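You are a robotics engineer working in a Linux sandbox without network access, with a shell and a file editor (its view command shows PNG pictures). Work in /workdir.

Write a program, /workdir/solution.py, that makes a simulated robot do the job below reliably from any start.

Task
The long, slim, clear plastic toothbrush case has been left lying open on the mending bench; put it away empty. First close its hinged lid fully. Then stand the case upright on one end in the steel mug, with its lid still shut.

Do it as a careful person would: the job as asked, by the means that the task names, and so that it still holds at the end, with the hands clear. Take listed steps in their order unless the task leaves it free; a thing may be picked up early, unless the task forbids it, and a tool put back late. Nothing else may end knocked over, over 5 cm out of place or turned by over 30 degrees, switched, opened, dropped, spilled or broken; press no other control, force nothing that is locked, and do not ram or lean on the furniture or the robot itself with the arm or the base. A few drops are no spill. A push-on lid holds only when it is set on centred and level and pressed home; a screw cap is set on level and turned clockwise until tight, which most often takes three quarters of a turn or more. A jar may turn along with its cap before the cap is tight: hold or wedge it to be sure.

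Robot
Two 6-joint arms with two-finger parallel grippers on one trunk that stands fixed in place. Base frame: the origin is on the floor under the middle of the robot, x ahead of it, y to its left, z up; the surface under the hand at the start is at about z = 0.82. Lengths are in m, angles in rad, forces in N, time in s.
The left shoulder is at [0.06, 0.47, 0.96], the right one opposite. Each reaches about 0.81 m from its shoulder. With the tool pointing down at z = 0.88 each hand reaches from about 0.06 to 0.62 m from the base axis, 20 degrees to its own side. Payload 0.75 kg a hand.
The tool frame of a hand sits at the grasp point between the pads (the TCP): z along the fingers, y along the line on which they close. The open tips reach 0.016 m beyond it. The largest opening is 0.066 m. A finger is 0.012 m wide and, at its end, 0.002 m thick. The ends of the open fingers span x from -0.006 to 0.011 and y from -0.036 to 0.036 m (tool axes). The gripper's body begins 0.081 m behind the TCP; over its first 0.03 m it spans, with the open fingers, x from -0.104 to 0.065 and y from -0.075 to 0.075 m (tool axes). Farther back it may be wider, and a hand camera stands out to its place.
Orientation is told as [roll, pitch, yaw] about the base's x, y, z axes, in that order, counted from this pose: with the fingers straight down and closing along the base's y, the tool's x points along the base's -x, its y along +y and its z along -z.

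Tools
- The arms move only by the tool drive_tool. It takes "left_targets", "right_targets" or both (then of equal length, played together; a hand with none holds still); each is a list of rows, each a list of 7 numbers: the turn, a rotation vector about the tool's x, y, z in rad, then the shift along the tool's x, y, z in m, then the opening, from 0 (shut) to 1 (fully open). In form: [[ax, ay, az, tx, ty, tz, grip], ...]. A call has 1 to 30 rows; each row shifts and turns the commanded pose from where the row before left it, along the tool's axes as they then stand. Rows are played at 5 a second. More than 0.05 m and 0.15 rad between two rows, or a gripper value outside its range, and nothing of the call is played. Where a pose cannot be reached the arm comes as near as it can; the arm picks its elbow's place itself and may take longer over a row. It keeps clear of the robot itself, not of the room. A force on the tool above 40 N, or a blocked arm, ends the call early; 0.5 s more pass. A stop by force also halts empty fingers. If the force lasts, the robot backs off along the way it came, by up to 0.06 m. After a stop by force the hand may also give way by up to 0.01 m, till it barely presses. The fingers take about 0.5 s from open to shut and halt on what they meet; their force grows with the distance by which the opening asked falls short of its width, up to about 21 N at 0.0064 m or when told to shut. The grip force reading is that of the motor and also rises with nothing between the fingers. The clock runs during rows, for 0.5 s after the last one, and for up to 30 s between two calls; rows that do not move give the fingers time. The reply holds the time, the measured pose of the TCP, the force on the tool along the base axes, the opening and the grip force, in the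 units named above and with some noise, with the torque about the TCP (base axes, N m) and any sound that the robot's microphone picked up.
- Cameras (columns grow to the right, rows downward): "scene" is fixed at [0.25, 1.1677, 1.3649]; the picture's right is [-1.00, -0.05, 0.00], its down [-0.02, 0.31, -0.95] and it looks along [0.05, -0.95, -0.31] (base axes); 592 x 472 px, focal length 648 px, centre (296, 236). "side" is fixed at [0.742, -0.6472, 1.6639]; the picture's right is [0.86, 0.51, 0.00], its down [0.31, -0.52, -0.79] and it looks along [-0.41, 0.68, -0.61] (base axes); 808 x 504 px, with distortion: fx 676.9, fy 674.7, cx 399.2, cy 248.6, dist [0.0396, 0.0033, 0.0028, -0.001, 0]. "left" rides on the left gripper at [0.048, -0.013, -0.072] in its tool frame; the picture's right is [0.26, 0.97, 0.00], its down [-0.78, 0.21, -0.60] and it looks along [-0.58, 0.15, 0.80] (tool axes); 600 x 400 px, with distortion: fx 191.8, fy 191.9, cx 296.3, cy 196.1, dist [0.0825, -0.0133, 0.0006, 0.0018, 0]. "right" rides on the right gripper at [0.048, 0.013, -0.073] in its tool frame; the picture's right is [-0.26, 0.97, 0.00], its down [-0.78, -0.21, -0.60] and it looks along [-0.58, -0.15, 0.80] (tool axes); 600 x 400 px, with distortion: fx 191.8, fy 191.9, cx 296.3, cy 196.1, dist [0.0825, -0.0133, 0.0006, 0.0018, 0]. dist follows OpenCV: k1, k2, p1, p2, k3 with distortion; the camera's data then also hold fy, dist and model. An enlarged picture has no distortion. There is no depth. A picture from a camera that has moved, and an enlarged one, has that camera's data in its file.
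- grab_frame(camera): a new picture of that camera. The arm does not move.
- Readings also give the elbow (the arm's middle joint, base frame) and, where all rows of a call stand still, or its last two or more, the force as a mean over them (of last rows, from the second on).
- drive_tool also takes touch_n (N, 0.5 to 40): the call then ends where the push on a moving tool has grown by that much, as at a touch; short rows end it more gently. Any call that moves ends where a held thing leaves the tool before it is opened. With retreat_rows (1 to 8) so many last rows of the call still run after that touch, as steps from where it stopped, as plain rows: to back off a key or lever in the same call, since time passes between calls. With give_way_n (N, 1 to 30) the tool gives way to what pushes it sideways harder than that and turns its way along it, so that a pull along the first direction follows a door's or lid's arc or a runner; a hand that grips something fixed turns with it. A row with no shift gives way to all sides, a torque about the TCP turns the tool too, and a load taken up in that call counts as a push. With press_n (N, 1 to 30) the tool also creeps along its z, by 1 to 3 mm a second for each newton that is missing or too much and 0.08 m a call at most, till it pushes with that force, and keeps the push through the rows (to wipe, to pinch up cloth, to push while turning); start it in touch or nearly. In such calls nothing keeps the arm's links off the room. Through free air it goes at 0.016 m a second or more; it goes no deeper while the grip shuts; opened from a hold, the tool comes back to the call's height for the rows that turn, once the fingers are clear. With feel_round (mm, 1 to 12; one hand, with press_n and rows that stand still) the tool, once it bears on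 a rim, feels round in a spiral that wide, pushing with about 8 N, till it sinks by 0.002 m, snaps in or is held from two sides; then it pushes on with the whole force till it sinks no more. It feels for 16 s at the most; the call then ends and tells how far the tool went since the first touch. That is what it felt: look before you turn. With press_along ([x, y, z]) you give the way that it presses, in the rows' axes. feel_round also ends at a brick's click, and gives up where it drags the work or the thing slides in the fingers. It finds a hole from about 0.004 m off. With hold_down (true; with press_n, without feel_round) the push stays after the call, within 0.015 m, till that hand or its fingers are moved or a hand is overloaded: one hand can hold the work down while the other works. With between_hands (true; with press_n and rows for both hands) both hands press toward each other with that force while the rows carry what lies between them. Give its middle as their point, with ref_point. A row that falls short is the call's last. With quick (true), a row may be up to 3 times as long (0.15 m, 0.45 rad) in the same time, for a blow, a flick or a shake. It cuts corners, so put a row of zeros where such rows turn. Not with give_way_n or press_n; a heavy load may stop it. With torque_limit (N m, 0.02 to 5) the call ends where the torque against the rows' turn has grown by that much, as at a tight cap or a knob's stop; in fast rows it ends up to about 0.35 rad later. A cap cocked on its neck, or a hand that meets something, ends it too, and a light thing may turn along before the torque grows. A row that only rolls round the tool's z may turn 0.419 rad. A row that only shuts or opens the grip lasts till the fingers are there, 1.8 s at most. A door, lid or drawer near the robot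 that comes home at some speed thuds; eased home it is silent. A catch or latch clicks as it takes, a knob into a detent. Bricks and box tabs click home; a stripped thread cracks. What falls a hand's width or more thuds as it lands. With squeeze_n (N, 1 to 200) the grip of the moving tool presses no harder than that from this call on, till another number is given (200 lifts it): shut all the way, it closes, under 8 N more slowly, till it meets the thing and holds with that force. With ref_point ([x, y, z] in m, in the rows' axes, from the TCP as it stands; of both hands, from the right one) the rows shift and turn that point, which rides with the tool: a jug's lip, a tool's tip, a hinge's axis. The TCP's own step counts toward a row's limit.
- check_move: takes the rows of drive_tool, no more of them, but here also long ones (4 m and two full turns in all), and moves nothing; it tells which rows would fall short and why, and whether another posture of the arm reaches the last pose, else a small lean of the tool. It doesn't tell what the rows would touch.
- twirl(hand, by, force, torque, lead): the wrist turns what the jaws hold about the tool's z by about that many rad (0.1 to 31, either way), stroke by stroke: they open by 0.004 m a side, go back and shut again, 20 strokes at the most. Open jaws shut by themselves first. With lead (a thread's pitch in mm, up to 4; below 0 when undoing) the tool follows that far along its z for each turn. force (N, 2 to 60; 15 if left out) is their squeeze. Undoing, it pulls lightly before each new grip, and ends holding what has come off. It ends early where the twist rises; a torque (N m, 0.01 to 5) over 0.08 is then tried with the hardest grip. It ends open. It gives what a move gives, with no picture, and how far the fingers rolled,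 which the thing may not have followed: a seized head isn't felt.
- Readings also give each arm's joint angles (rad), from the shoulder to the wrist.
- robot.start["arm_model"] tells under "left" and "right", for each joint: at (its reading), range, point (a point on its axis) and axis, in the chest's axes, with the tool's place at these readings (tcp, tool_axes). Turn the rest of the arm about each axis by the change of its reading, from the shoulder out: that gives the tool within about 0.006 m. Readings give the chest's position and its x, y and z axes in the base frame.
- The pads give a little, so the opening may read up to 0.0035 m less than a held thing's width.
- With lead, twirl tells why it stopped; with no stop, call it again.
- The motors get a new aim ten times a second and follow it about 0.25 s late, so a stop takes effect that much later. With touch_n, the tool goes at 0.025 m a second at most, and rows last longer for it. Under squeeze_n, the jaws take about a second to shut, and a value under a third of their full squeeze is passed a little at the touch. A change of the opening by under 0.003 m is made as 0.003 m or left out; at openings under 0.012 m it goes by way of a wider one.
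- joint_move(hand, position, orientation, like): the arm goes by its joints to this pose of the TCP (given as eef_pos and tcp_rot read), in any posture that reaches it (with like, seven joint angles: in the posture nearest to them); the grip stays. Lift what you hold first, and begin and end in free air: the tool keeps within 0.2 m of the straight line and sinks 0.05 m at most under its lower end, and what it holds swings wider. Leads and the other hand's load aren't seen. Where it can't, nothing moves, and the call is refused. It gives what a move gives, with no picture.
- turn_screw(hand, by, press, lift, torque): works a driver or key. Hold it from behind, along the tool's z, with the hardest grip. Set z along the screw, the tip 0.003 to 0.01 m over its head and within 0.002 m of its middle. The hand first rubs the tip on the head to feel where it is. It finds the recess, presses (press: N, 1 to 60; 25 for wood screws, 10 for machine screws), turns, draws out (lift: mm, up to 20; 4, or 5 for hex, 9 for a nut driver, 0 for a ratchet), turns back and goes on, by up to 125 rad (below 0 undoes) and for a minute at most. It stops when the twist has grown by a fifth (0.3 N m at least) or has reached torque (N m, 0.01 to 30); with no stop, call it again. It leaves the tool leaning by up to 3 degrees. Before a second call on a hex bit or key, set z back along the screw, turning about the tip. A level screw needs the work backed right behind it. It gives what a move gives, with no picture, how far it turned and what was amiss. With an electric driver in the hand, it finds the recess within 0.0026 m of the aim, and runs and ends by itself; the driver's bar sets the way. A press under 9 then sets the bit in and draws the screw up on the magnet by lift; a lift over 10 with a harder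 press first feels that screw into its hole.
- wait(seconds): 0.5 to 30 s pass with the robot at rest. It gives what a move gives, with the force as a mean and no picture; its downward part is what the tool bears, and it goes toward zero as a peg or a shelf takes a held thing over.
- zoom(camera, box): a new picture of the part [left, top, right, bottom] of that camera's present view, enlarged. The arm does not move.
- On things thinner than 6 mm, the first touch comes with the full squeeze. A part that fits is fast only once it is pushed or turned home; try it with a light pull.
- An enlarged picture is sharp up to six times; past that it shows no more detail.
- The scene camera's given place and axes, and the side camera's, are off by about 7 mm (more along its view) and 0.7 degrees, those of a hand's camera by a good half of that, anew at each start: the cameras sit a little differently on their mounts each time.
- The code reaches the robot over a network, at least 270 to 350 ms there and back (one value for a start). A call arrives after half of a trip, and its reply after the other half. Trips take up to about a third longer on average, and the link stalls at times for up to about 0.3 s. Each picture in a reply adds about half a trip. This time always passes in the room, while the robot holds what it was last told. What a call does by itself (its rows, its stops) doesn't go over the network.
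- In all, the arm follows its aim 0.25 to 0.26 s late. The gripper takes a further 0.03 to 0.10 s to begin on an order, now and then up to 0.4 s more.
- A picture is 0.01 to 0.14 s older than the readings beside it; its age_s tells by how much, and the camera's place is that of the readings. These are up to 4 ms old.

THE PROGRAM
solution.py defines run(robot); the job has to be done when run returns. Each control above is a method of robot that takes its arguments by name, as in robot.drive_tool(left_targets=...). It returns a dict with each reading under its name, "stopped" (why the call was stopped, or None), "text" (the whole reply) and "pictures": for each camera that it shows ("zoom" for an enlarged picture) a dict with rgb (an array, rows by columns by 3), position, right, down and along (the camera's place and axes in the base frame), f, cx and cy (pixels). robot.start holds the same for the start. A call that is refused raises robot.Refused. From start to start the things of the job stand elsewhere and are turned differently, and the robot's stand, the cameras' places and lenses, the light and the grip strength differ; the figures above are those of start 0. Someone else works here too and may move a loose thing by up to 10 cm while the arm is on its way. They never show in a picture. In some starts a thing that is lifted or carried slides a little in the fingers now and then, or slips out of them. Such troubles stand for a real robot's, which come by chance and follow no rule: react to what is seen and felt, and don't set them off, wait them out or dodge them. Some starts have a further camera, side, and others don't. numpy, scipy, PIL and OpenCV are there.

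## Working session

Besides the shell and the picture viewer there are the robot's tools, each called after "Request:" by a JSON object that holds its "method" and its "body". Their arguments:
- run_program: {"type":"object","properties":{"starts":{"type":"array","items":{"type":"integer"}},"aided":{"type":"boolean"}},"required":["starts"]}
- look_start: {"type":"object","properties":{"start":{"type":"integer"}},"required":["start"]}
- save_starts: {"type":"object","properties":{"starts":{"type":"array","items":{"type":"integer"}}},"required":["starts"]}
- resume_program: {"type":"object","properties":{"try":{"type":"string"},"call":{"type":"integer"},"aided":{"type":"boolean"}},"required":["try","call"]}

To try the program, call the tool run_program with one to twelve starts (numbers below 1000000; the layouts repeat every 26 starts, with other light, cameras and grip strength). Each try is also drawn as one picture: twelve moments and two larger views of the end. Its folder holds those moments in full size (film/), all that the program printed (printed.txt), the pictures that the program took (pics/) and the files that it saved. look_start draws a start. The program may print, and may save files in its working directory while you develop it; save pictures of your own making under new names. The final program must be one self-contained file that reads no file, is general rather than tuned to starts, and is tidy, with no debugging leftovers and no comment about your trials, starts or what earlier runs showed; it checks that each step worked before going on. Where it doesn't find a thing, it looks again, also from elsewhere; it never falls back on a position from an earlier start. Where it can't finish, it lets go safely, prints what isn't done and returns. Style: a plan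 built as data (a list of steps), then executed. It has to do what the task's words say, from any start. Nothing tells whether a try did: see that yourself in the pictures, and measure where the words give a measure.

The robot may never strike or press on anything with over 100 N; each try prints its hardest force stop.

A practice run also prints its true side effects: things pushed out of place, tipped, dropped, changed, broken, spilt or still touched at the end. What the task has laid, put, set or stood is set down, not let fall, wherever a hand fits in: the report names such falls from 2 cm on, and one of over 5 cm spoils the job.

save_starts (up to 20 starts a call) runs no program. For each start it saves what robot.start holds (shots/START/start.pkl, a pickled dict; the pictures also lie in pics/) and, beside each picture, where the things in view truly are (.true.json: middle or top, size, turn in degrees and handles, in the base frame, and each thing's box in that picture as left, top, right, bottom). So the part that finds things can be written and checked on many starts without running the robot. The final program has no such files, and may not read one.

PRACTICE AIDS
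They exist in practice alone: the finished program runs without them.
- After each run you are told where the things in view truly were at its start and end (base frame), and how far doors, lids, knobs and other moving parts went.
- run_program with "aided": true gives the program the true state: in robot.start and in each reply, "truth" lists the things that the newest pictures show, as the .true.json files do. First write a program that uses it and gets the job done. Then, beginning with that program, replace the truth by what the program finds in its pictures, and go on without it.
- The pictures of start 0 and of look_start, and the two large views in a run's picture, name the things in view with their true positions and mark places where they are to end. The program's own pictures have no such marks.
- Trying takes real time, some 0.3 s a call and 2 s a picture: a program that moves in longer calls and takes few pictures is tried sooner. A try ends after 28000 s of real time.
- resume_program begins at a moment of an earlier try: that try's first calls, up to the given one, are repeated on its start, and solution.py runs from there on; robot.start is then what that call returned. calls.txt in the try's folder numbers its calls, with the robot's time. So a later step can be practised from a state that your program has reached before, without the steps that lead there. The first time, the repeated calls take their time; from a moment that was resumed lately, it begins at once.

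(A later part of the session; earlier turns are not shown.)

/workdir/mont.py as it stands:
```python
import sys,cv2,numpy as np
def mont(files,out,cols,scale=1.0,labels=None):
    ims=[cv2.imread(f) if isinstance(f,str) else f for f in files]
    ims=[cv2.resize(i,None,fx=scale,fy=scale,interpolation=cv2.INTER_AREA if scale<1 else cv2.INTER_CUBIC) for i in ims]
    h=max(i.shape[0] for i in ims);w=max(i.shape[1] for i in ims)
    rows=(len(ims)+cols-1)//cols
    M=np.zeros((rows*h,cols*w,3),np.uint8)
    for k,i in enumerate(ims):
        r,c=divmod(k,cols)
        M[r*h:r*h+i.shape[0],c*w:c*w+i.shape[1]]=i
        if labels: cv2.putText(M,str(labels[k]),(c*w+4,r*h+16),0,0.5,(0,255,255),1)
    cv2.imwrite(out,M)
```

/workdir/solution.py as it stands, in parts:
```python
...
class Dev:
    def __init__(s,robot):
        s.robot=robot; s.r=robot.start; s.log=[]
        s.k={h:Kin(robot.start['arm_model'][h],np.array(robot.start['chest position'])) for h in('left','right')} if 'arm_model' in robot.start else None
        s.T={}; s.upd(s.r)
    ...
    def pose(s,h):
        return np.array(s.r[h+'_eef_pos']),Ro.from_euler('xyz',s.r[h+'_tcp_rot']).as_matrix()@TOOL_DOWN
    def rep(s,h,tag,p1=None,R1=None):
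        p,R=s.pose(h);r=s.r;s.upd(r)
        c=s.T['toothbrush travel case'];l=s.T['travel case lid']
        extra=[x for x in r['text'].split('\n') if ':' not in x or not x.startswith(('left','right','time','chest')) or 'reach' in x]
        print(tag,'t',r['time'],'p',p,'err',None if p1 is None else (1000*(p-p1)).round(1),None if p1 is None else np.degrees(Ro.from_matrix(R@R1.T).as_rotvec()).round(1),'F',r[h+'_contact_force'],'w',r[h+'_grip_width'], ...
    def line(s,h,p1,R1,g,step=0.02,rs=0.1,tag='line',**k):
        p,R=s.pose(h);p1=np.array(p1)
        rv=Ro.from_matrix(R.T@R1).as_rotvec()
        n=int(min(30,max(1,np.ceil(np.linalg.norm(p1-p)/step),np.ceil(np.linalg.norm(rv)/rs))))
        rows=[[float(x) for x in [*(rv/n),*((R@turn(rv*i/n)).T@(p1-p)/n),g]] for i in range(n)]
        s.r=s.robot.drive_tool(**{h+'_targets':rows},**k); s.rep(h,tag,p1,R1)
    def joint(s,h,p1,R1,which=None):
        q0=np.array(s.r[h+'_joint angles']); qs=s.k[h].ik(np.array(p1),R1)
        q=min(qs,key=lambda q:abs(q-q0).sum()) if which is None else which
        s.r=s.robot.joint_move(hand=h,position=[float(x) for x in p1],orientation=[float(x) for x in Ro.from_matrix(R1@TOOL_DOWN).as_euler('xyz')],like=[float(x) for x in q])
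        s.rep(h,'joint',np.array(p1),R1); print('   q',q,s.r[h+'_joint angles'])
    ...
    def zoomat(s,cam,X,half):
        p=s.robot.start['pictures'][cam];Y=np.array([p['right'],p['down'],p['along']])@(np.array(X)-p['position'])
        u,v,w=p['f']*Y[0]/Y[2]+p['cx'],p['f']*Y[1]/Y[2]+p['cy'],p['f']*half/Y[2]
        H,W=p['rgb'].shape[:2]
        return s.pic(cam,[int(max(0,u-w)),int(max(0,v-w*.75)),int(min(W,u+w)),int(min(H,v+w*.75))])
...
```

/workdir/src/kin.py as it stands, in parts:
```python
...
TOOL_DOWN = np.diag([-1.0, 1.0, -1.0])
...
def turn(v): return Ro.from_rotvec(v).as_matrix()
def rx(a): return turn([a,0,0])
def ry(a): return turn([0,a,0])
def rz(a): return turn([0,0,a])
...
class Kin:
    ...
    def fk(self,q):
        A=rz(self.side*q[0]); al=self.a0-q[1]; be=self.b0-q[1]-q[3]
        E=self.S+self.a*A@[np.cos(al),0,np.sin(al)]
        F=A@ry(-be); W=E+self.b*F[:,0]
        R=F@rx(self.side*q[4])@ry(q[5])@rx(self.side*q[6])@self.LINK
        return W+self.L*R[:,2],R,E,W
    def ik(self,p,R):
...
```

```bash
cd /workdir; cat > src/dev.py <<'E'

def between(p0,R0,p1,R1,step=0.02,angle=0.09):
    rv=Ro.from_matrix(R1@R0.T).as_rotvec()
    n=int(max(1,np.ceil(np.linalg.norm(p1-p0)/step),np.ceil(np.linalg.norm(rv)/angle)))
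    return [(p0+(p1-p0)*i/n,turn(rv*i/n)@R0) for i in range(1,n+1)]
class Arm:
    def __init__(s,d,h):
        s.d,s.h=d,h; s.k=d.k[h]; s.grip=1.0; s.sync(s.q)
    @property
    def q(s): return np.array(s.d.r[s.h+'_joint angles'])
    def play(s,q):
        p,R,E,W=s.k.fk(q); lever=np.linalg.norm((W-s.k.S)[:2])
        return np.array([0,0.004-0.055*lever,0,-0.0065,0,0,0]),np.array([0.0035,0.007+0.02*lever,1e-9,0.009,0.004,0.005,0.004])
    def sync(s,aim):
        s.aim=aim; s.goal=s.q; sag,band=s.play(s.goal)
        s.slack=np.clip((aim-s.goal-sag)/band,-1,1); s.slack[2]=0; s.trim=np.zeros(7)
    def solve(s,p,R,near): return min(s.k.ik(p,R),key=lambda q:abs(q-near).sum())
    def send(s,aims,**k):
        p,R=s.k.fk(s.aim)[:2];rows=[]
        for a in aims:
            p1,R1=s.k.fk(a)[:2]
            for pi,Ri in between(p,R,p1,R1,0.048,0.145):
                rows.append([float(x) for x in(*Ro.from_matrix(R.T@Ri).as_rotvec(),*(R.T@(pi-p)),s.grip)]);p,R=pi,Ri
        s.aim=aims[-1]
        for i in range(0,len(rows),30):
            s.d.r=s.d.robot.drive_tool(**{s.h+'_targets':rows[i:i+30]},**k)
    def follow(s,poses,tag='follow',**k):
        aims=[]
        for p,R in poses:
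            q=s.solve(p,R,s.goal); s.slack=np.clip(s.slack+(q-s.goal)/0.002,-1,1); s.goal=q
            sag,band=s.play(q); aims.append(q+sag+band*s.slack+s.trim)
        s.send(aims,**k); s.d.rep(s.h,tag,*poses[-1])
    def line(s,p,R,step=0.02,angle=0.09,tag='line',**k): s.follow(between(*s.k.fk(s.goal)[:2],p,R,step,angle),tag,**k)
    def settle(s,tol=0.0015,tries=3):
        p1,R1=s.k.fk(s.goal)[:2]
        for i in range(tries):
            p,R=s.d.pose(s.h)
            if np.linalg.norm(p-p1)<tol: return
            e=s.goal-s.q; e[abs(e)<0.0015]=0
            s.slack=np.clip(s.slack+e/0.002,-1,1); s.trim+=e
            sag,band=s.play(s.goal); s.send([s.goal+sag+band*s.slack+s.trim]); s.d.rep(s.h,'settle',p1,R1)
    def hand(s,g,n=1,**k):
        s.grip=g; s.send([s.aim]*n,**k); s.d.rep(s.h,'grip')
    def jump(s,p,R,q=None):
        q=s.solve(p,R,s.q) if q is None else q
        s.d.r=s.d.robot.joint_move(hand=s.h,position=[float(x) for x in p],orientation=[float(x) for x in Ro.from_matrix(R@TOOL_DOWN).as_euler('xyz')],like=[float(x) for x in q])
        s.sync(q); s.d.rep(s.h,'jump',p,R)
class Dev:
    def __init__(s,robot):
        s.robot=robot; s.r=robot.start; s.log=[]
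        s.k={h:Kin(robot.start['arm_model'][h],np.array(robot.start['chest position'])) for h in('left','right')} if 'arm_model' in robot.start else None
        s.T={}; s.upd(s.r); s.arm={h:Arm(s,h) for h in s.k}
    def upd(s,r):
        for t in r.get('truth',[]): s.T[t['name']]=t
    def pose(s,h):
        return np.array(s.r[h+'_eef_pos']),Ro.from_euler('xyz',s.r[h+'_tcp_rot']).as_matrix()@TOOL_DOWN
    def rep(s,h,tag,p1=None,R1=None):
        p,R=s.pose(h);r=s.r;s.upd(r)
        c=s.T['toothbrush travel case'];l=s.T['travel case lid']
        extra=[x for x in r['text'].split('\n') if ':' not in x or not x.startswith(('left','right','time','chest')) or 'reach' in x]
        print(tag,r['time'],p,'err',None if p1 is None else (1000*(p-p1)).round(1),None if p1 is None else np.degrees(Ro.from_matrix(R@R1.T).as_rotvec()).round(1),'F',r[h+'_contact_force'],'w',r[h+'_grip_width'],'|',c['centre'],c.get('yaw'),c.get('tilt'),'lid',l['now'],r['stopped'] or '',extra or '')
    def pic(s,cam,box=None):
        q=s.robot.zoom(camera=cam,box=box) if box else s.robot.grab_frame(camera=cam)
        s.upd(q); s.log.append((cam,box,q,s.r)); return q
    def zoomat(s,cam,X,half):
        p=s.robot.start['pictures'][cam];Y=np.array([p['right'],p['down'],p['along']])@(np.array(X)-p['position'])
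        u,v,w=p['f']*Y[0]/Y[2]+p['cx'],p['f']*Y[1]/Y[2]+p['cy'],p['f']*half/Y[2]
        H,W=p['rgb'].shape[:2]
        return s.pic(cam,[int(max(0,u-w)),int(max(0,v-w*.75)),int(min(W,u+w)),int(min(H,v+w*.75))])
    def save(s): pickle.dump(s.log,open('log.pkl','wb'))
E
cat > src/e1.py <<'E'
def run(robot):
    d=Dev(robot);h='right';a=d.arm[h]
    def frame():
        c=d.T['toothbrush travel case'];C=np.array(c['centre']);C[2]=0.82;return C,rz(np.radians(c['yaw']))
    C,A=frame()
    W=lambda x,y,z:C+A@[x,y,z]
    def lidpoint(psi,u,b):
        T=A@rx(np.radians(90-psi)); return W(0,0.018,0.022)+T@[0,b,u],T@TOOL_DOWN
    p,R=lidpoint(90,0.034,0.0055)
    a.jump(p+[0,0,0.07],R)
    a.line(p+[0,0,0.0],R);a.settle()
    a.hand(0)
    a.line(p-[0,0,0.004],R,step=0.002)
    a.line(p-[0,0,0.008],R,step=0.002)
    a.line(p-[0,0,0.012],R,step=0.002)
    d.zoomat('scene',W(0,0,0.03),0.12)
    a.hand(0.4)
    C1,A=frame(); print('offset',A.T@(C1-C))
    a.line(p+[0,0,0.04],R)
    a.hand(0)
    R=A@rz(np.pi/2)@TOOL_DOWN
    a.line(p+[0,0,0.04],R);a.settle()
    top=lambda psi,dz:lidpoint(psi,0.036,0.006)[0]+[0,0,0.016+dz]
    for dz in(0.004,0,-0.004,-0.008,-0.012):
        a.line(top(90,dz),R,step=0.004)
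    d.zoomat('scene',W(0,0,0.03),0.12)
    for psi in range(80,-1,-10):
        a.line(top(psi,-0.012)+A@[0,0.005*(90-psi)/90,0.005*(90-psi)/90],R,step=0.002,tag=str(psi))
        if psi in(60,20): d.zoomat('scene',W(0,0,0.03),0.12)
    p=a.k.fk(a.goal)[0]
    for i in range(1,7):
        a.line(p-[0,0,0.004*i],R,step=0.002,tag='push')
    d.zoomat('scene',W(0,0,0.03),0.12)
    a.line(p+[0,0,0.08],R)
    d.zoomat('scene',W(0,0,0.03),0.12)
    d.save()
E
cat src/kin.py src/dev.py src/e1.py > solution.py
```

```text
(no output)
```

Request:
{"method": "run_program", "body": {"starts": [11], "aided": true}}

```text
start 11: the program ran to its end; ended at 57 s after 40 calls; force stops 0; side effects: none; picture: runs/007_start11/film.png
truly, at the start (base frame, m): travel case lid middle [0.36, -0.266, 0.856], turned to 110.0 degrees (shut 0.0, open 110.0); toothbrush travel case middle [0.392, -0.259, 0.831], turned 103.0 degrees; steel mug middle [0.356, 0.066, 0.864], turned -85.0 degrees; toothbrush middle [0.42, -0.492, 0.828], turned 90.0 degrees; ultrasonic start button middle [0.582, -0.47, 0.873], slid to -0.0 (shut 0.0, open 0.003); thread spool middle [0.575, 0.47, 0.845], turned 90.0 degrees; thread spool middle [0.575, 0.42, 0.845], turned 90.0 degrees; thimble middle [0.563, -0.32, 0.831], turned 90.0 degrees; water jug middle [0.613, -0.601, 0.885], turned -110.0 degrees; ultrasonic bath middle [0.655, -0.42, 0.878], turned -90.0 degrees; cloth-wrapped button blank middle [0.585, 0.532, 0.828], turned 90.0 degrees; brass button middle [0.59, -0.3, 0.824], turned 90.0 degrees; spare bobbin middle [0.572, 0.35, 0.826], turned 90.0 degrees; cloth-wrapped button blank middle [0.585, 0.568, 0.828], turned 90.0 degrees; stitch length dial middle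 [0.684, -0.175, 1.053], turned to 60.0 degrees (shut 0.0, open 180.0)
truly, at the end (base frame, m): travel case lid middle [0.339, -0.268, 0.856], turned to 110.0 degrees (shut 0.0, open 110.0); toothbrush travel case middle [0.371, -0.26, 0.831], turned 104.0 degrees; steel mug middle [0.356, 0.066, 0.864], turned -85.0 degrees; thimble middle [0.563, -0.32, 0.831], turned 90.0 degrees; brass button middle [0.59, -0.3, 0.824], turned 90.0 degrees; notions tray middle [0.595, -0.18, 0.83], turned -90.0 degrees; toothbrush middle [0.42, -0.492, 0.828], turned 90.0 degrees; coat button middle [0.63, -0.275, 0.822], turned 90.0 degrees; ultrasonic start button middle [0.582, -0.47, 0.873], slid to -0.0 (shut 0.0, open 0.003); sewing machine power switch middle [0.687, -0.168, 0.92], slid to 0.0 (shut 0.0, open 0.014); stitch length dial middle [0.684, -0.175, 1.053], turned to 60.0 degrees (shut 0.0, open 180.0); ultrasonic bath middle [0.655, -0.42, 0.878], turned -90.0 degrees; striped hem sample middle [0.603, -0.023, 0.821], its own corners [[0.57, 0.047, 0.822], [0.561, -0.082, 0.822], [0.634, -0.093, 0.821], [0.643, 0.037, 0.821]], 100% lying open; sewing hand wheel middle [0.765, -0.249, 1.035], turned to -0.0 degrees (shut 0.0, open 360.0); water jug middle [0.613, -0.601, 0.885], turned -110.0 degrees; sewing machine middle [0.755, -0.03, 0.968], turned -90.0 degrees
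truly, parts that move: travel case lid turns from 0 (shut) to 110 (open) degrees: 110 at the start, 109.9 to 110 on the way, 110 at the end; ultrasonic start button slides from 0 (shut) to 3 (open) mm: -0 at the start, -0 to -0 on the way, -0 at the end; stitch length dial turns from 0 (shut) to 180 (open) degrees: 60 at the start, 60 to 60 on the way, 60 at the end; sewing machine power switch slides from 0 (shut) to 14 (open) mm: 0 at the start, 0 to 0 on the way, 0 at the end; sewing hand wheel turns from 0 (shut) to 360 (open) degrees: -0 at the start, -0 to -0 on the way, -0 at the end
871] err [-0.6  1.8  1.1] [ 0.3  0.1 -0.5] F [2.2, 0.5, 6.7] w 0.0 | [0.371, -0.26, 0.831] 104.0 0 lid 110.0  
line 30.1 [ 0.3684 -0.2626  0.8833] err [-0.2  1.8  1.3] [ 0.3 -0.  -0.5] F [2.9, 1.4, 5.7] w 0.0 | [0.371, -0.26, 0.831] 104.0 0 lid 110.0  
80 32.1 [ 0.374  -0.2624  0.8851] err [-0.3  0.7  2. ] [ 0.2  0.2 -0.5] F [-13.2, -7.7, -1.2] w 0.0 | [0.371, -0.26, 0.831] 104.0 0 lid 110.0  
70 33.6 [ 0.3804 -0.2613  0.8848] err [0.5 0.5 1.8] [ 0.2  0.2 -0.5] F [-13.3, -7.3, -1.2] w 0.0 | [0.371, -0.26, 0.831] 104.0 0 lid 110.0  
60 35.1 [ 0.3855 -0.2599  0.8838] err [0.2 0.6 2. ] [ 0.2  0.2 -0.5] F [-13.4, -7.3, -0.9] w 0.0 | [0.371, -0.26, 0.831] 104.0 0 lid 110.0  
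50 37.1 [ 0.3903 -0.2592  0.8811] err [-0.1  0.2  1.4] [ 0.1  0.3 -0.6] F [-12.2, -7.5, 0.3] w 0.0 | [0.371, -0.26, 0.831] 104.0 0 lid 110.0  
40 38.6 [ 0.3952 -0.2575  0.8788] err [0.3 0.8 2.3] [ 0.1  0.1 -0.5] F [-12.8, -7.4, 1.0] w 0.0 | [0.371, -0.26, 0.831] 104.0 0 lid 110.0  
30 40.0 [ 0.3992 -0.256   0.8748] err [0.5 1.5 2.3] [ 0.4 -0.3 -0.6] F [-13.7, -7.6, 1.7] w 0.0 | [0.371, -0.26, 0.831] 104.0 0 lid 110.0  
20 41.5 [ 0.4025 -0.2552  0.8695] err [0.9 1.6 1.7] [ 0.4 -0.3 -0.6] F [-12.6, -6.5, 1.5] w 0.0 | [0.371, -0.26, 0.831] 104.0 0 lid 110.0  
10 43.6 [ 0.4049 -0.2548  0.8648] err [1.2 1.5 2.2] [ 0.4 -0.4 -0.6] F [-9.5, -6.2, 1.6] w 0.0 | [0.371, -0.26, 0.831] 104.0 0 lid 110.0  
0 45.0 [ 0.4069 -0.2542  0.8599] err [2.2 1.9 2.9] [ 0.5 -0.5 -0.1] F [0.4, 0.7, 4.9] w 0.0 | [0.371, -0.26, 0.831] 104.0 0 lid 110.0  
push 46.5 [ 0.4049 -0.2555  0.8541] err [0.2 0.6 1.1] [ 0.3 -0.2 -0.1] F [0.0, 1.1, 6.1] w 0.0 | [0.371, -0.26, 0.831] 104.0 0 lid 110.0  
push 47.8 [ 0.405  -0.2556  0.8507] err [0.3 0.5 1.7] [ 0.3 -0.2 -0.1] F [2.0, 2.5, 6.4] w 0.0 | [0.371, -0.26, 0.831] 104.0 0 lid 110.0  
push 49.1 [ 0.4057 -0.2554  0.8468] err [1.  0.7 1.8] [ 0.3 -0.2 -0.1] F [1.8, 2.6, 6.3] w 0.0 | [0.371, -0.26, 0.831] 104.0 0 lid 110.0  
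push 50.4 [ 0.4052 -0.2557  0.842 ] err [0.5 0.4 1. ] [ 0.3 -0.2 -0.2] F [2.3, 2.0, 6.7] w 0.0 | [0.371, -0.26, 0.831] 104.0 0 lid 110.0  
push 51.9 [ 0.4046 -0.256   0.8381] err [-0.1  0.1  1.1] [ 0.3 -0.2 -0.2] F [2.6, 2.5, 6.5] w 0.0 | [0.371, -0.26, 0.831] 104.0 0 lid 110.0  
push 53.4 [ 0.4048 -0.256   0.8356] err [0.1 0.1 2.6] [ 0.3 -0.2 -0.2] F [0.7, 0.5, 11.5] w 0.0 | [0.371, -0.26, 0.831] 104.0 0 lid 110.0  
line 56.1 [ 0.405  -0.2555  0.9366] err [ 0.3  0.6 -0.4] [ 0.1  0.4 -0.1] F [-0.7, -0.3, -8.8] w 0.0 | [0.371, -0.26, 0.831] 104.0 0 lid 110.0
```

```bash
cd /workdir; d=$(ls -d runs/* | tail -1); cut -c1-200 $d/printed.txt; python3 -c "
from mont import mont
import glob
f=sorted(glob.glob('$d/pics/*zoom.png'))
mont(f[:6],'v/a.png',3,0.75,[x[-12:] for x in f])
"
```

```text
jump 1.9 [ 0.3693 -0.2655  0.9469] err [ 0.2 -1.2  0.9] [-0.1  0.1 -0.6] F [2.4, 1.7, 7.4] w 0.0659 | [0.392, -0.259, 0.831] 103.0 0 lid 110.0  
line 3.6 [ 0.3694 -0.2636  0.8774] err [0.3 0.7 1.4] [ 0.2 -0.1 -0.1] F [2.8, 0.9, 6.6] w 0.0659 | [0.392, -0.259, 0.831] 103.0 0 lid 110.0  
settle 4.7 [ 0.369  -0.2637  0.8759] err [-0.1  0.6 -0.1] [ 0.  -0.1  0. ] F [1.9, 0.7, 6.2] w 0.0659 | [0.392, -0.259, 0.831] 103.0 0 lid 110.0  
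grip 6.2 [ 0.3683 -0.2638  0.8751] err None None F [1.2, -0.3, 4.8] w 0.0094 | [0.408, -0.255, 0.837] 103.0 8 lid 109.9  
line 7.7 [ 0.3685 -0.2632  0.8716] err [-0.6  1.1 -0.4] [ 0.1 -0.1  0.4] F [2.1, 1.8, 6.6] w 0.0094 | [0.408, -0.254, 0.834] 103.0 8 lid 110.0  
line 9.2 [ 0.3686 -0.2628  0.8707] err [-0.5  1.5  2.7] [ 0.2 -0.2  0.4] F [2.9, 0.6, 13.6] w 0.0094 | [0.409, -0.254, 0.834] 103.0 9 lid 110.0  
line 10.7 [ 0.3695 -0.2622  0.8703] err [0.4 2.1 6.3] [ 0.5 -0.6  0.3] F [1.5, 0.0, 20.5] w 0.0094 | [0.41, -0.253, 0.834] 103.0 10 lid 110.0  
grip 13.8 [ 0.3695 -0.2618  0.8704] err None None F [-2.7, 0.0, 0.2] w 0.0261 | [0.413, -0.253, 0.831] 103.0 1 lid 110.0  
offset [ 0.0011 -0.0218  0.    ]
line 15.3 [ 0.368  -0.2627  0.9131] err [-1.1  1.6 -2.9] [-0.1  0.4  0.5] F [0.2, 0.0, -9.6] w 0.0261 | [0.369, -0.261, 0.837] 103.0 10 lid 110.0  
grip 16.6 [ 0.3682 -0.2624  0.915 ] err None None F [-1.6, -0.4, -9.2] w 0.0 | [0.371, -0.26, 0.831] 104.0 0 lid 110.0  
line 21.1 [ 0.3688 -0.2621  0.9172] err [-0.3  2.2  1.2] [0.1 0.2 0.1] F [0.9, 1.5, -7.2] w 0.0 | [0.371, -0.26, 0.831] 104.0 0 lid 110.0  
settle 22.2 [ 0.369  -0.2671  0.914 ] err [-0.1 -2.8 -2. ] [-0.3  0.1  0.3] F [14.1, 9.7, -0.3] w 0.0 | [0.371, -0.26, 0.831] 104.0 0 lid 110.0  
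settle 23.2 [ 0.3682 -0.2635  0.9168] err [-0.9  0.8  0.8] [ 0.2  0.3 -0.1] F [-0.6, -2.7, -8.7] w 0.0 | [0.371, -0.26, 0.831] 104.0 0 lid 110.0  
line 25.2 [ 0.368  -0.2632  0.8996] err [-0.6  1.2  1.6] [ 0.3 -0.  -0.5] F [1.9, 2.3, 6.0] w 0.0 | [0.371, -0.26, 0.831] 104.0 0 lid 110.0  
line 26.2 [ 0.3679 -0.263   0.8955] err [-0.7  1.4  1.5] [ 0.3 -0.  -0.5] F [1.6, -0.2, 6.4] w 0.0 | [0.371, -0.26, 0.831] 104.0 0 lid 110.0  
line 27.5 [ 0.368  -0.2628  0.8908] err [-0.6  1.6  0.8] [ 0.3 -0.  -0.5] F [2.7, 1.2, 6.9] w 0.0 | [0.371, -0.26, 0.831] 104.0 0 lid 110.0  
line 28.8 [ 0.368  -0.2626  0.8871] err [-0.6  1.8  1.1] [ 0.3  0.1 -0.5] F [2.2, 0.5, 6.7] w 0.0 | [0.371, -0.26, 0.831] 104.0 0 lid 110.0  
line 30.1 [ 0.3684 -0.2626  0.8833] err [-0.2  1.8  1.3] [ 0.3 -0.  -0.5] F [2.9, 1.4, 5.7] w 0.0 | [0.371, -0.26, 0.831] 104.0 0 lid 110.0  
80 32.1 [ 0.374  -0.2624  0.8851] err [-0.3  0.7  2. ] [ 0.2  0.2 -0.5] F [-13.2, -7.7, -1.2] w 0.0 | [0.371, -0.26, 0.831] 104.0 0 lid 110.0  
70 33.6 [ 0.3804 -0.2613  0.8848] err [0.5 0.5 1.8] [ 0.2  0.2 -0.5] F [-13.3, -7.3, -1.2] w 0.0 | [0.371, -0.26, 0.831] 104.0 0 lid 110.0  
60 35.1 [ 0.3855 -0.2599  0.8838] err [0.2 0.6 2. ] [ 0.2  0.2 -0.5] F [-13.4, -7.3, -0.9] w 0.0 | [0.371, -0.26, 0.831] 104.0 0 lid 110.0  
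50 37.1 [ 0.3903 -0.2592  0.8811] err [-0.1  0.2  1.4] [ 0.1  0.3 -0.6] F [-12.2, -7.5, 0.3] w 0.0 | [0.371, -0.26, 0.831] 104.0 0 lid 110.0  
40 38.6 [ 0.3952 -0.2575  0.8788] err [0.3 0.8 2.3] [ 0.1  0.1 -0.5] F [-12.8, -7.4, 1.0] w 0.0 | [0.371, -0.26, 0.831] 104.0 0 lid 110.0  
30 40.0 [ 0.3992 -0.256   0.8748] err [0.5 1.5 2.3] [ 0.4 -0.3 -0.6] F [-13.7, -7.6, 1.7] w 0.0 | [0.371, -0.26, 0.831] 104.0 0 lid 110.0  
20 41.5 [ 0.4025 -0.2552  0.8695] err [0.9 1.6 1.7] [ 0.4 -0.3 -0.6] F [-12.6, -6.5, 1.5] w 0.0 | [0.371, -0.26, 0.831] 104.0 0 lid 110.0  
10 43.6 [ 0.4049 -0.2548  0.8648] err [1.2 1.5 2.2] [ 0.4 -0.4 -0.6] F [-9.5, -6.2, 1.6] w 0.0 | [0.371, -0.26, 0.831] 104.0 0 lid 110.0  
0 45.0 [ 0.4069 -0.2542  0.8599] err [2.2 1.9 2.9] [ 0.5 -0.5 -0.1] F [0.4, 0.7, 4.9] w 0.0 | [0.371, -0.26, 0.831] 104.0 0 lid 110.0  
push 46.5 [ 0.4049 -0.2555  0.8541] err [0.2 0.6 1.1] [ 0.3 -0.2 -0.1] F [0.0, 1.1, 6.1] w 0.0 | [0.371, -0.26, 0.831] 104.0 0 lid 110.0  
push 47.8 [ 0.405  -0.2556  0.8507] err [0.3 0.5 1.7] [ 0.3 -0.2 -0.1] F [2.0, 2.5, 6.4] w 0.0 | [0.371, -0.26, 0.831] 104.0 0 lid 110.0  
push 49.1 [ 0.4057 -0.2554  0.8468] err [1.  0.7 1.8] [ 0.3 -0.2 -0.1] F [1.8, 2.6, 6.3] w 0.0 | [0.371, -0.26, 0.831] 104.0 0 lid 110.0  
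push 50.4 [ 0.4052 -0.2557  0.842 ] err [0.5 0.4 1. ] [ 0.3 -0.2 -0.2] F [2.3, 2.0, 6.7] w 0.0 | [0.371, -0.26, 0.831] 104.0 0 lid 110.0  
push 51.9 [ 0.4046 -0.256   0.8381] err [-0.1  0.1  1.1] [ 0.3 -0.2 -0.2] F [2.6, 2.5, 6.5] w 0.0 | [0.371, -0.26, 0.831] 104.0 0 lid 110.0  
push 53.4 [ 0.4048 -0.256   0.8356] err [0.1 0.1 2.6] [ 0.3 -0.2 -0.2] F [0.7, 0.5, 11.5] w 0.0 | [0.371, -0.26, 0.831] 104.0 0 lid 110.0  
line 56.1 [ 0.405  -0.2555  0.9366] err [ 0.3  0.6 -0.4] [ 0.1  0.4 -0.1] F [-0.7, -0.3, -8.8] w 0.0 | [0.371, -0.26, 0.831] 104.0 0 lid 110.0  
```

View /workdir/v/a.png

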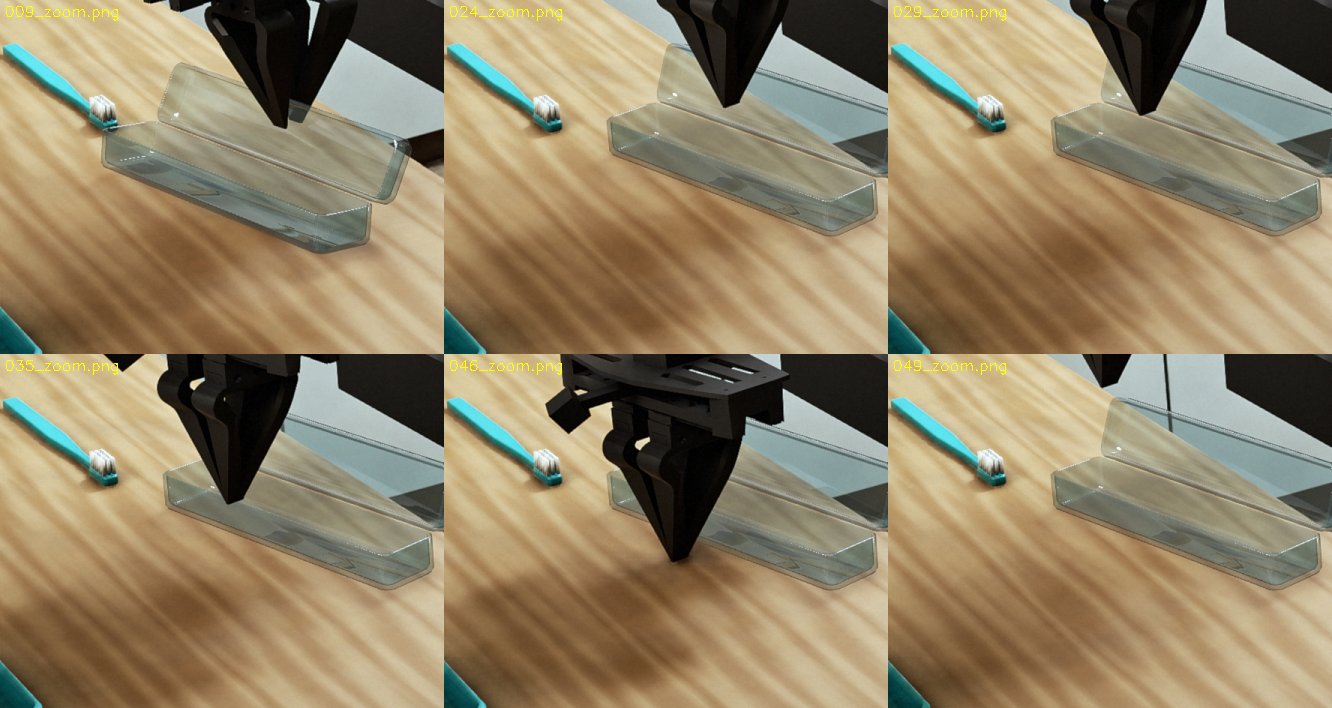

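```bash
cd /workdir; cat > src/e1.py <<'E'
def run(robot):
    d=Dev(robot);h='right';a=d.arm[h]
    def frame():
        c=d.T['toothbrush travel case'];C=np.array(c['centre']);C[2]=0.82;return C,rz(np.radians(c['yaw']))
    C,A=frame()
    W=lambda x,y,z:C+A@[x,y+0.0115,z]
    def lidpoint(psi,u,b):
        T=A@rx(np.radians(90-psi)); return W(0,0.018,0.022)+T@[0,b,u],T@TOOL_DOWN
    R=A@rz(np.pi/2)@TOOL_DOWN
    top=lambda psi,dz:lidpoint(psi,0.036,0.004)[0]+[0,0,0.016+dz]
    a.jump(top(110,0.06),R)
    a.hand(0)
    a.line(top(110,0.01),R);a.settle()
    for dz in(0.004,0,-0.002,-0.004):
        a.line(top(110,dz),R,step=0.004)
    d.zoomat('scene',W(0,0,0.03),0.12)
    for psi in range(100,-1,-10):
        a.line(top(psi,-0.004+0.007*(110-psi)/110)+A@[0,0.005*(110-psi)/110,0],R,step=0.002,tag=str(psi))
        if psi in(90,60,20): d.zoomat('scene',W(0,0,0.03),0.12)
    p=a.k.fk(a.goal)[0]
    for i in range(1,7):
        a.line(p-[0,0,0.002*i],R,step=0.002,tag='push')
    d.zoomat('scene',W(0,0,0.03),0.12)
    a.line(p+[0,0,0.08],R)
    d.zoomat('scene',W(0,0,0.03),0.12)
    d.save()
E
cat src/kin.py src/dev.py src/e1.py > solution.py; cat > last.sh <<'E'
d=$(ls -d runs/* | tail -1); python3 -c "
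from mont import mont
import glob
f=sorted(glob.glob('$d/pics/*zoom.png'))
mont(f[:6],'v/a.png',3,0.7,[x[-12:] for x in f])
"
E
```

```text
(no output)
```

Request:
{"method": "run_program", "body": {"starts": [11], "aided": true}}

```text
start 11: the program ran to its end; ended at 41 s after 31 calls; force stops 0; side effects: none; picture: runs/008_start11/film.png
truly, at the start (base frame, m): travel case lid middle [0.36, -0.266, 0.856], turned to 110.0 degrees (shut 0.0, open 110.0); toothbrush travel case middle [0.392, -0.259, 0.831], turned 103.0 degrees; steel mug middle [0.356, 0.066, 0.864], turned -85.0 degrees; toothbrush middle [0.42, -0.492, 0.828], turned 90.0 degrees; ultrasonic start button middle [0.582, -0.47, 0.873], slid to -0.0 (shut 0.0, open 0.003); thread spool middle [0.575, 0.47, 0.845], turned 90.0 degrees; thread spool middle [0.575, 0.42, 0.845], turned 90.0 degrees; thimble middle [0.563, -0.32, 0.831], turned 90.0 degrees; water jug middle [0.613, -0.601, 0.885], turned -110.0 degrees; ultrasonic bath middle [0.655, -0.42, 0.878], turned -90.0 degrees; cloth-wrapped button blank middle [0.585, 0.532, 0.828], turned 90.0 degrees; brass button middle [0.59, -0.3, 0.824], turned 90.0 degrees; spare bobbin middle [0.572, 0.35, 0.826], turned 90.0 degrees; cloth-wrapped button blank middle [0.585, 0.568, 0.828], turned 90.0 degrees; stitch length dial middle [0.684, -0.175, 1.053], turned to 60.0 degrees (shut 0.0, open 180.0)
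truly, at the end (base frame, m): travel case lid middle [0.367, -0.265, 0.856], turned to 110.0 degrees (shut 0.0, open 110.0); toothbrush travel case middle [0.399, -0.258, 0.831], turned 103.0 degrees; steel mug middle [0.356, 0.066, 0.864], turned -85.0 degrees; thimble middle [0.563, -0.32, 0.831], turned 90.0 degrees; brass button middle [0.59, -0.3, 0.824], turned 90.0 degrees; notions tray middle [0.595, -0.18, 0.83], turned -90.0 degrees; toothbrush middle [0.42, -0.492, 0.828], turned 90.0 degrees; coat button middle [0.63, -0.275, 0.822], turned 90.0 degrees; ultrasonic start button middle [0.582, -0.47, 0.873], slid to -0.0 (shut 0.0, open 0.003); sewing machine power switch middle [0.687, -0.168, 0.92], slid to 0.0 (shut 0.0, open 0.014); stitch length dial middle [0.684, -0.175, 1.053], turned to 60.0 degrees (shut 0.0, open 180.0); ultrasonic bath middle [0.655, -0.42, 0.878], turned -90.0 degrees; striped hem sample middle [0.603, -0.023, 0.821], its own corners [[0.57, 0.047, 0.822], [0.561, -0.082, 0.822], [0.634, -0.093, 0.821], [0.643, 0.037, 0.821]], 100% lying open; sewing hand wheel middle [0.765, -0.249, 1.035], turned to -0.0 degrees (shut 0.0, open 360.0); water jug middle [0.613, -0.601, 0.885], turned -110.0 degrees; thread spool middle [0.575, 0.47, 0.845], turned 90.0 degrees
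truly, parts that move: travel case lid turns from 0 (shut) to 110 (open) degrees: 110 at the start, 110 to 110 on the way, 110 at the end; ultrasonic start button slides from 0 (shut) to 3 (open) mm: -0 at the start, -0 to -0 on the way, -0 at the end; stitch length dial turns from 0 (shut) to 180 (open) degrees: 60 at the start, 60 to 60 on the way, 60 at the end; sewing machine power switch slides from 0 (shut) to 14 (open) mm: 0 at the start, 0 to 0 on the way, 0 at the end; sewing hand wheel turns from 0 (shut) to 360 (open) degrees: -0 at the start, -0 to -0 on the way, -0 at the end
 -0. ] F [-11.8, -7.6, -0.8] w 0.0 | [0.396, -0.258, 0.831] 103.0 0 lid 110.0  
90 14.8 [ 0.3587 -0.2664  0.891 ] err [ 0.2  0.3 -0.3] [ 0.1  0.1 -0.2] F [-12.3, -6.7, -1.8] w 0.0 | [0.398, -0.258, 0.831] 103.0 0 lid 110.0  
80 16.8 [ 0.3641 -0.2651  0.8926] err [-0.1  0.3  0.5] [ 0.1  0.1 -0.2] F [-12.4, -7.2, -1.0] w 0.0 | [0.399, -0.258, 0.831] 103.0 0 lid 110.0  
70 18.3 [ 0.37   -0.2639  0.8928] err [0.2 0.2 1.1] [ 0.1  0.1 -0.2] F [-12.5, -7.1, -0.7] w 0.0 | [0.399, -0.258, 0.831] 103.0 0 lid 110.0  
60 19.8 [ 0.3749 -0.2623  0.8911] err [-0.3  0.6  0.7] [ 0.1  0.2 -0.1] F [-12.9, -8.0, -2.0] w 0.0 | [0.399, -0.258, 0.831] 103.0 0 lid 110.0  
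50 21.8 [ 0.3808 -0.2605  0.8883] err [0.6 1.2 0.3] [ 0.   0.3 -0.1] F [-12.4, -7.5, -1.5] w 0.0 | [0.399, -0.258, 0.831] 103.0 0 lid 110.0  
40 23.3 [ 0.3847 -0.2596  0.8851] err [0.2 1.1 0.4] [ 0.2 -0.2 -0.2] F [-12.4, -6.6, 0.6] w 0.0 | [0.399, -0.258, 0.831] 103.0 0 lid 110.0  
30 24.8 [ 0.3894 -0.2588  0.8812] err [1.3 1.1 0.6] [ 0.2 -0.2 -0.2] F [-12.9, -8.3, 1.6] w 0.0 | [0.399, -0.258, 0.831] 103.0 0 lid 110.0  
20 26.3 [ 0.3917 -0.2588  0.8759] err [0.8 0.5 0.1] [ 0.2 -0.2 -0.2] F [-12.6, -6.0, 1.6] w 0.0 | [0.399, -0.258, 0.831] 103.0 0 lid 110.0  
10 28.3 [ 0.3943 -0.2579  0.8717] err [1.6 0.9 1.1] [ 0.3 -0.4 -0.2] F [-9.7, -6.6, 2.0] w 0.0 | [0.399, -0.258, 0.831] 103.0 0 lid 110.0  
0 29.8 [ 0.3946 -0.2582  0.8655] err [1.1 0.5 0.5] [ 0.4 -0.4 -0.3] F [3.1, 1.4, 6.1] w 0.0 | [0.399, -0.258, 0.831] 103.0 0 lid 110.0  
push 31.1 [ 0.3936 -0.2587  0.8632] err [ 0.1 -0.   0.2] [ 0.4 -0.2 -0.3] F [1.9, 1.2, 6.3] w 0.0 | [0.399, -0.258, 0.831] 103.0 0 lid 110.0  
push 32.4 [ 0.3937 -0.259   0.8612] err [ 0.2 -0.3  0.2] [ 0.4 -0.2 -0.3] F [2.4, 1.1, 6.0] w 0.0 | [0.399, -0.258, 0.831] 103.0 0 lid 110.0  
push 33.7 [ 0.3936 -0.259   0.8585] err [ 0.1 -0.3 -0.5] [ 0.4 -0.2 -0.3] F [3.3, 1.3, 6.6] w 0.0 | [0.399, -0.258, 0.831] 103.0 0 lid 110.0  
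push 34.7 [ 0.3932 -0.2593  0.8572] err [-0.3 -0.6  0.2] [ 0.3 -0.2 -0.3] F [2.6, 2.2, 6.4] w 0.0 | [0.399, -0.258, 0.831] 103.0 0 lid 110.0  
push 36.1 [ 0.3931 -0.259   0.8545] err [-0.4 -0.3 -0.5] [ 0.3 -0.2 -0.3] F [-0.4, 0.8, 4.9] w 0.0 | [0.399, -0.258, 0.831] 103.0 0 lid 110.0  
push 37.4 [ 0.3938 -0.259   0.8528] err [ 0.3 -0.3 -0.2] [ 0.3 -0.2 -0.3] F [3.8, 1.3, 7.1] w 0.0 | [0.399, -0.258, 0.831] 103.0 0 lid 110.0  
line 39.9 [ 0.3938 -0.2585  0.9419] err [ 0.3  0.2 -3.1] [0.  0.4 0.1] F [-0.9, 0.6, -8.6] w 0.0 | [0.399, -0.258, 0.831] 103.0 0 lid 110.0
```

```bash
cd /workdir; head -12 $(ls -d runs/* | tail -1)/printed.txt | cut -c1-200; sh last.sh
```

```text
jump 3.0 [ 0.3481 -0.2704  0.9506] err [ 0.5 -1.1  0.1] [-0.1  0.1 -0.6] F [2.3, 1.5, 7.7] w 0.0659 | [0.392, -0.259, 0.831] 103.0 0 lid 110.0  
grip 4.6 [ 0.3477 -0.27    0.9495] err None None F [-1.4, -1.8, 3.2] w 0.0 | [0.392, -0.259, 0.831] 103.0 0 lid 110.0  
line 6.2 [ 0.347  -0.2689  0.9007] err [-0.6  0.4  0.2] [ 0.2 -0.3  0.2] F [1.8, 0.6, 5.9] w 0.0 | [0.392, -0.259, 0.831] 103.0 0 lid 110.0  
line 7.5 [ 0.3471 -0.2686  0.8949] err [-0.5  0.7  0.4] [ 0.2 -0.3  0.2] F [2.2, 0.2, 7.2] w 0.0 | [0.392, -0.259, 0.831] 103.0 0 lid 110.0  
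line 8.7 [ 0.3474 -0.2681  0.8904] err [-0.2  1.2 -0.1] [ 0.2 -0.3  0.3] F [1.5, 0.8, 7.2] w 0.0 | [0.392, -0.259, 0.831] 103.0 0 lid 110.0  
line 9.8 [ 0.3473 -0.268   0.8891] err [-0.3  1.3  0.6] [ 0.3 -0.4  0.3] F [2.8, 0.2, 9.4] w 0.0 | [0.392, -0.259, 0.831] 102.0 0 lid 110.0  
line 10.8 [ 0.3473 -0.268   0.8887] err [-0.3  1.3  2.2] [ 0.3 -0.4  0.3] F [2.0, 0.0, 13.7] w 0.0 | [0.392, -0.259, 0.831] 102.0 1 lid 110.0  
100 13.1 [ 0.3533 -0.2677  0.89  ] err [0.4 0.3 0.6] [ 0.1  0.1 -0. ] F [-11.8, -7.6, -0.8] w 0.0 | [0.396, -0.258, 0.831] 103.0 0 lid 110.0  
90 14.8 [ 0.3587 -0.2664  0.891 ] err [ 0.2  0.3 -0.3] [ 0.1  0.1 -0.2] F [-12.3, -6.7, -1.8] w 0.0 | [0.398, -0.258, 0.831] 103.0 0 lid 110.0  
80 16.8 [ 0.3641 -0.2651  0.8926] err [-0.1  0.3  0.5] [ 0.1  0.1 -0.2] F [-12.4, -7.2, -1.0] w 0.0 | [0.399, -0.258, 0.831] 103.0 0 lid 110.0  
70 18.3 [ 0.37   -0.2639  0.8928] err [0.2 0.2 1.1] [ 0.1  0.1 -0.2] F [-12.5, -7.1, -0.7] w 0.0 | [0.399, -0.258, 0.831] 103.0 0 lid 110.0  
60 19.8 [ 0.3749 -0.2623  0.8911] err [-0.3  0.6  0.7] [ 0.1  0.2 -0.1] F [-12.9, -8.0, -2.0] w 0.0 | [0.399, -0.258, 0.831] 103.0 0 lid 110.0  
```

View /workdir/v/a.png

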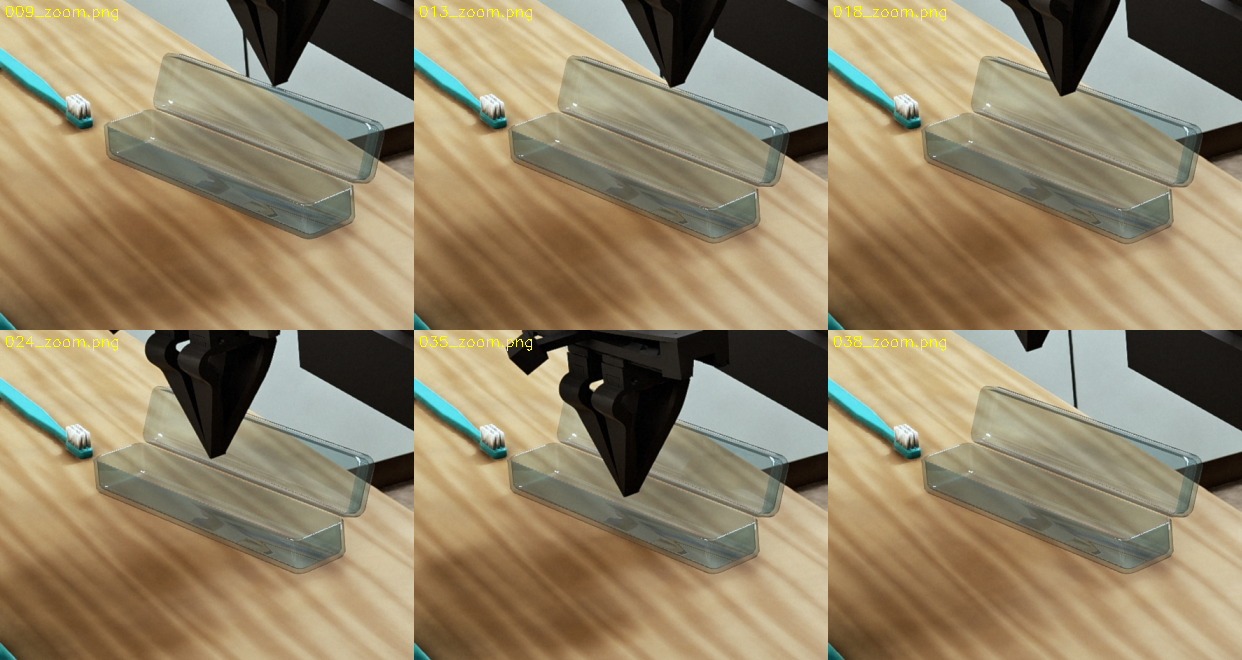

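```bash
cd /workdir; cat > t.py <<'E'
exec(open('src/kin.py').read())
import json,glob
def truth(s):
    T={}
    for f in glob.glob(f'shots/{s}/pics/*.true.json'):
        for t in json.load(open(f))['things']: T[t['name']]=t
    return T
st=pickle.load(open(f'shots/11/start.pkl','rb'))
K={h:Kin(st['arm_model'][h],np.array(st['chest position'])) for h in('left','right')}
def ok(k,p,R):
    return np.linalg.norm(p-k.L*R[:,2]-k.S)<0.595 and len(k.ik(p,R))
for s in range(26):
    T=truth(s);c=T['toothbrush travel case'];C=np.array(c['centre']);C[2]=0.82;A=rz(np.radians(c['yaw']))
    M=np.array(T['steel mug']['centre'])
    out=[]
    for h,k in K.items():
        row=[]
        for thm in(0,20,35):
            best=-1
            for th in(-thm,thm):
                for x in(-0.05,0,0.05):
                    for phi in range(0,70,5):
                        Tm=A@rx(np.radians(phi));p=C+A@[x,0.018,0.022]+Tm@[0,0.0055,0.034];R=Tm@ry(np.radians(th))@TOOL_DOWN
                        if not (ok(k,p,R) and ok(k,p-0.02*R[:,2],R)): break
                        best=max(best,phi)
            row.append(best)
        # grasp 30 deg and mug
        g=any(ok(k,C+A@[sg*0.04,0,z],A@ry(sg*np.radians(30))@TOOL_DOWN) for sg in(-1,1) for z in(0.05,))
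        g45=any(ok(k,C+A@[sg*0.04,0,z],A@ry(sg*np.radians(45))@TOOL_DOWN) for sg in(-1,1) for z in(0.05,))
        out.append(f'{h[0]} roll{row} grasp {int(g)}{int(g45)} mug {np.linalg.norm((M-k.S)[:2]):.2f}')
    print(s,' | '.join(out))
E
python3 t.py
```

```text
0 l roll[25, 40, 60] grasp 11 mug 0.43 | r roll[15, 50, 65] grasp 11 mug 0.82
1 l roll[15, 50, 65] grasp 11 mug 0.35 | r roll[20, 35, 50] grasp 11 mug 0.83
2 l roll[-1, -1, -1] grasp 00 mug 0.41 | r roll[-1, 65, 65] grasp 01 mug 0.75
3 l roll[5, 10, 15] grasp 11 mug 0.40 | r roll[65, 65, 65] grasp 11 mug 0.88
4 l roll[0, 15, 30] grasp 11 mug 0.36 | r roll[65, 65, 65] grasp 11 mug 0.76
5 l roll[65, 65, 65] grasp 11 mug 0.49 | r roll[-1, -1, -1] grasp 00 mug 0.78
6 l roll[-1, 5, 15] grasp 11 mug 0.54 | r roll[65, 65, 65] grasp 11 mug 0.72
7 l roll[65, 65, 65] grasp 11 mug 0.45 | r roll[-1, 40, 65] grasp 11 mug 0.90
8 l roll[-1, -1, -1] grasp 00 mug 0.58 | r roll[50, 60, 65] grasp 11 mug 0.67
9 l roll[-1, -1, -1] grasp 00 mug 0.52 | r roll[65, 65, 65] grasp 11 mug 0.75
10 l roll[-1, -1, -1] grasp 01 mug 0.54 | r roll[20, 25, 30] grasp 11 mug 0.59
11 l roll[-1, -1, -1] grasp 00 mug 0.50 | r roll[50, 60, 65] grasp 11 mug 0.61
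12 l roll[-1, -1, -1] grasp 11 mug 0.41 | r roll[-1, -1, -1] grasp 00 mug 0.80
13 l roll[-1, -1, -1] grasp 00 mug 0.65 | r roll[65, 65, 65] grasp 11 mug 0.63
14 l roll[-1, -1, -1] grasp 00 mug 0.45 | r roll[65, 65, 65] grasp 11 mug 0.66
15 l roll[65, 65, 65] grasp 11 mug 0.36 | r roll[-1, 10, 35] grasp 11 mug 0.86
16 l roll[-1, 65, 65] grasp 11 mug 0.49 | r roll[65, 65, 65] grasp 11 mug 0.86
17 l roll[-1, 5, 15] grasp 11 mug 0.43 | r roll[20, 45, 65] grasp 11 mug 0.75
18 l roll[-1, -1, -1] grasp 00 mug 0.45 | r roll[20, 65, 65] grasp 11 mug 0.89
19 l roll[65, 65, 65] grasp 11 mug 0.39 | r roll[65, 65, 65] grasp 11 mug 0.83
20 l roll[-1, -1, -1] grasp 11 mug 0.52 | r roll[20, 30, 45] grasp 11 mug 0.85
21 l roll[-1, -1, -1] grasp 00 mug 0.59 | r roll[65, 65, 65] grasp 11 mug 0.55
22 l roll[-1, -1, 5] grasp 01 mug 0.49 | r roll[65, 65, 65] grasp 11 mug 0.82
23 l roll[-1, -1, 65] grasp 11 mug 0.40 | r roll[20, 35, 45] grasp 11 mug 0.83
24 l roll[65, 65, 65] grasp 11 mug 0.32 | r roll[-1, -1, -1] grasp 01 mug 0.93
25 l roll[-1, -1, -1] grasp 00 mug 0.72 | r roll[65, 65, 65] grasp 11 mug 0.52
```

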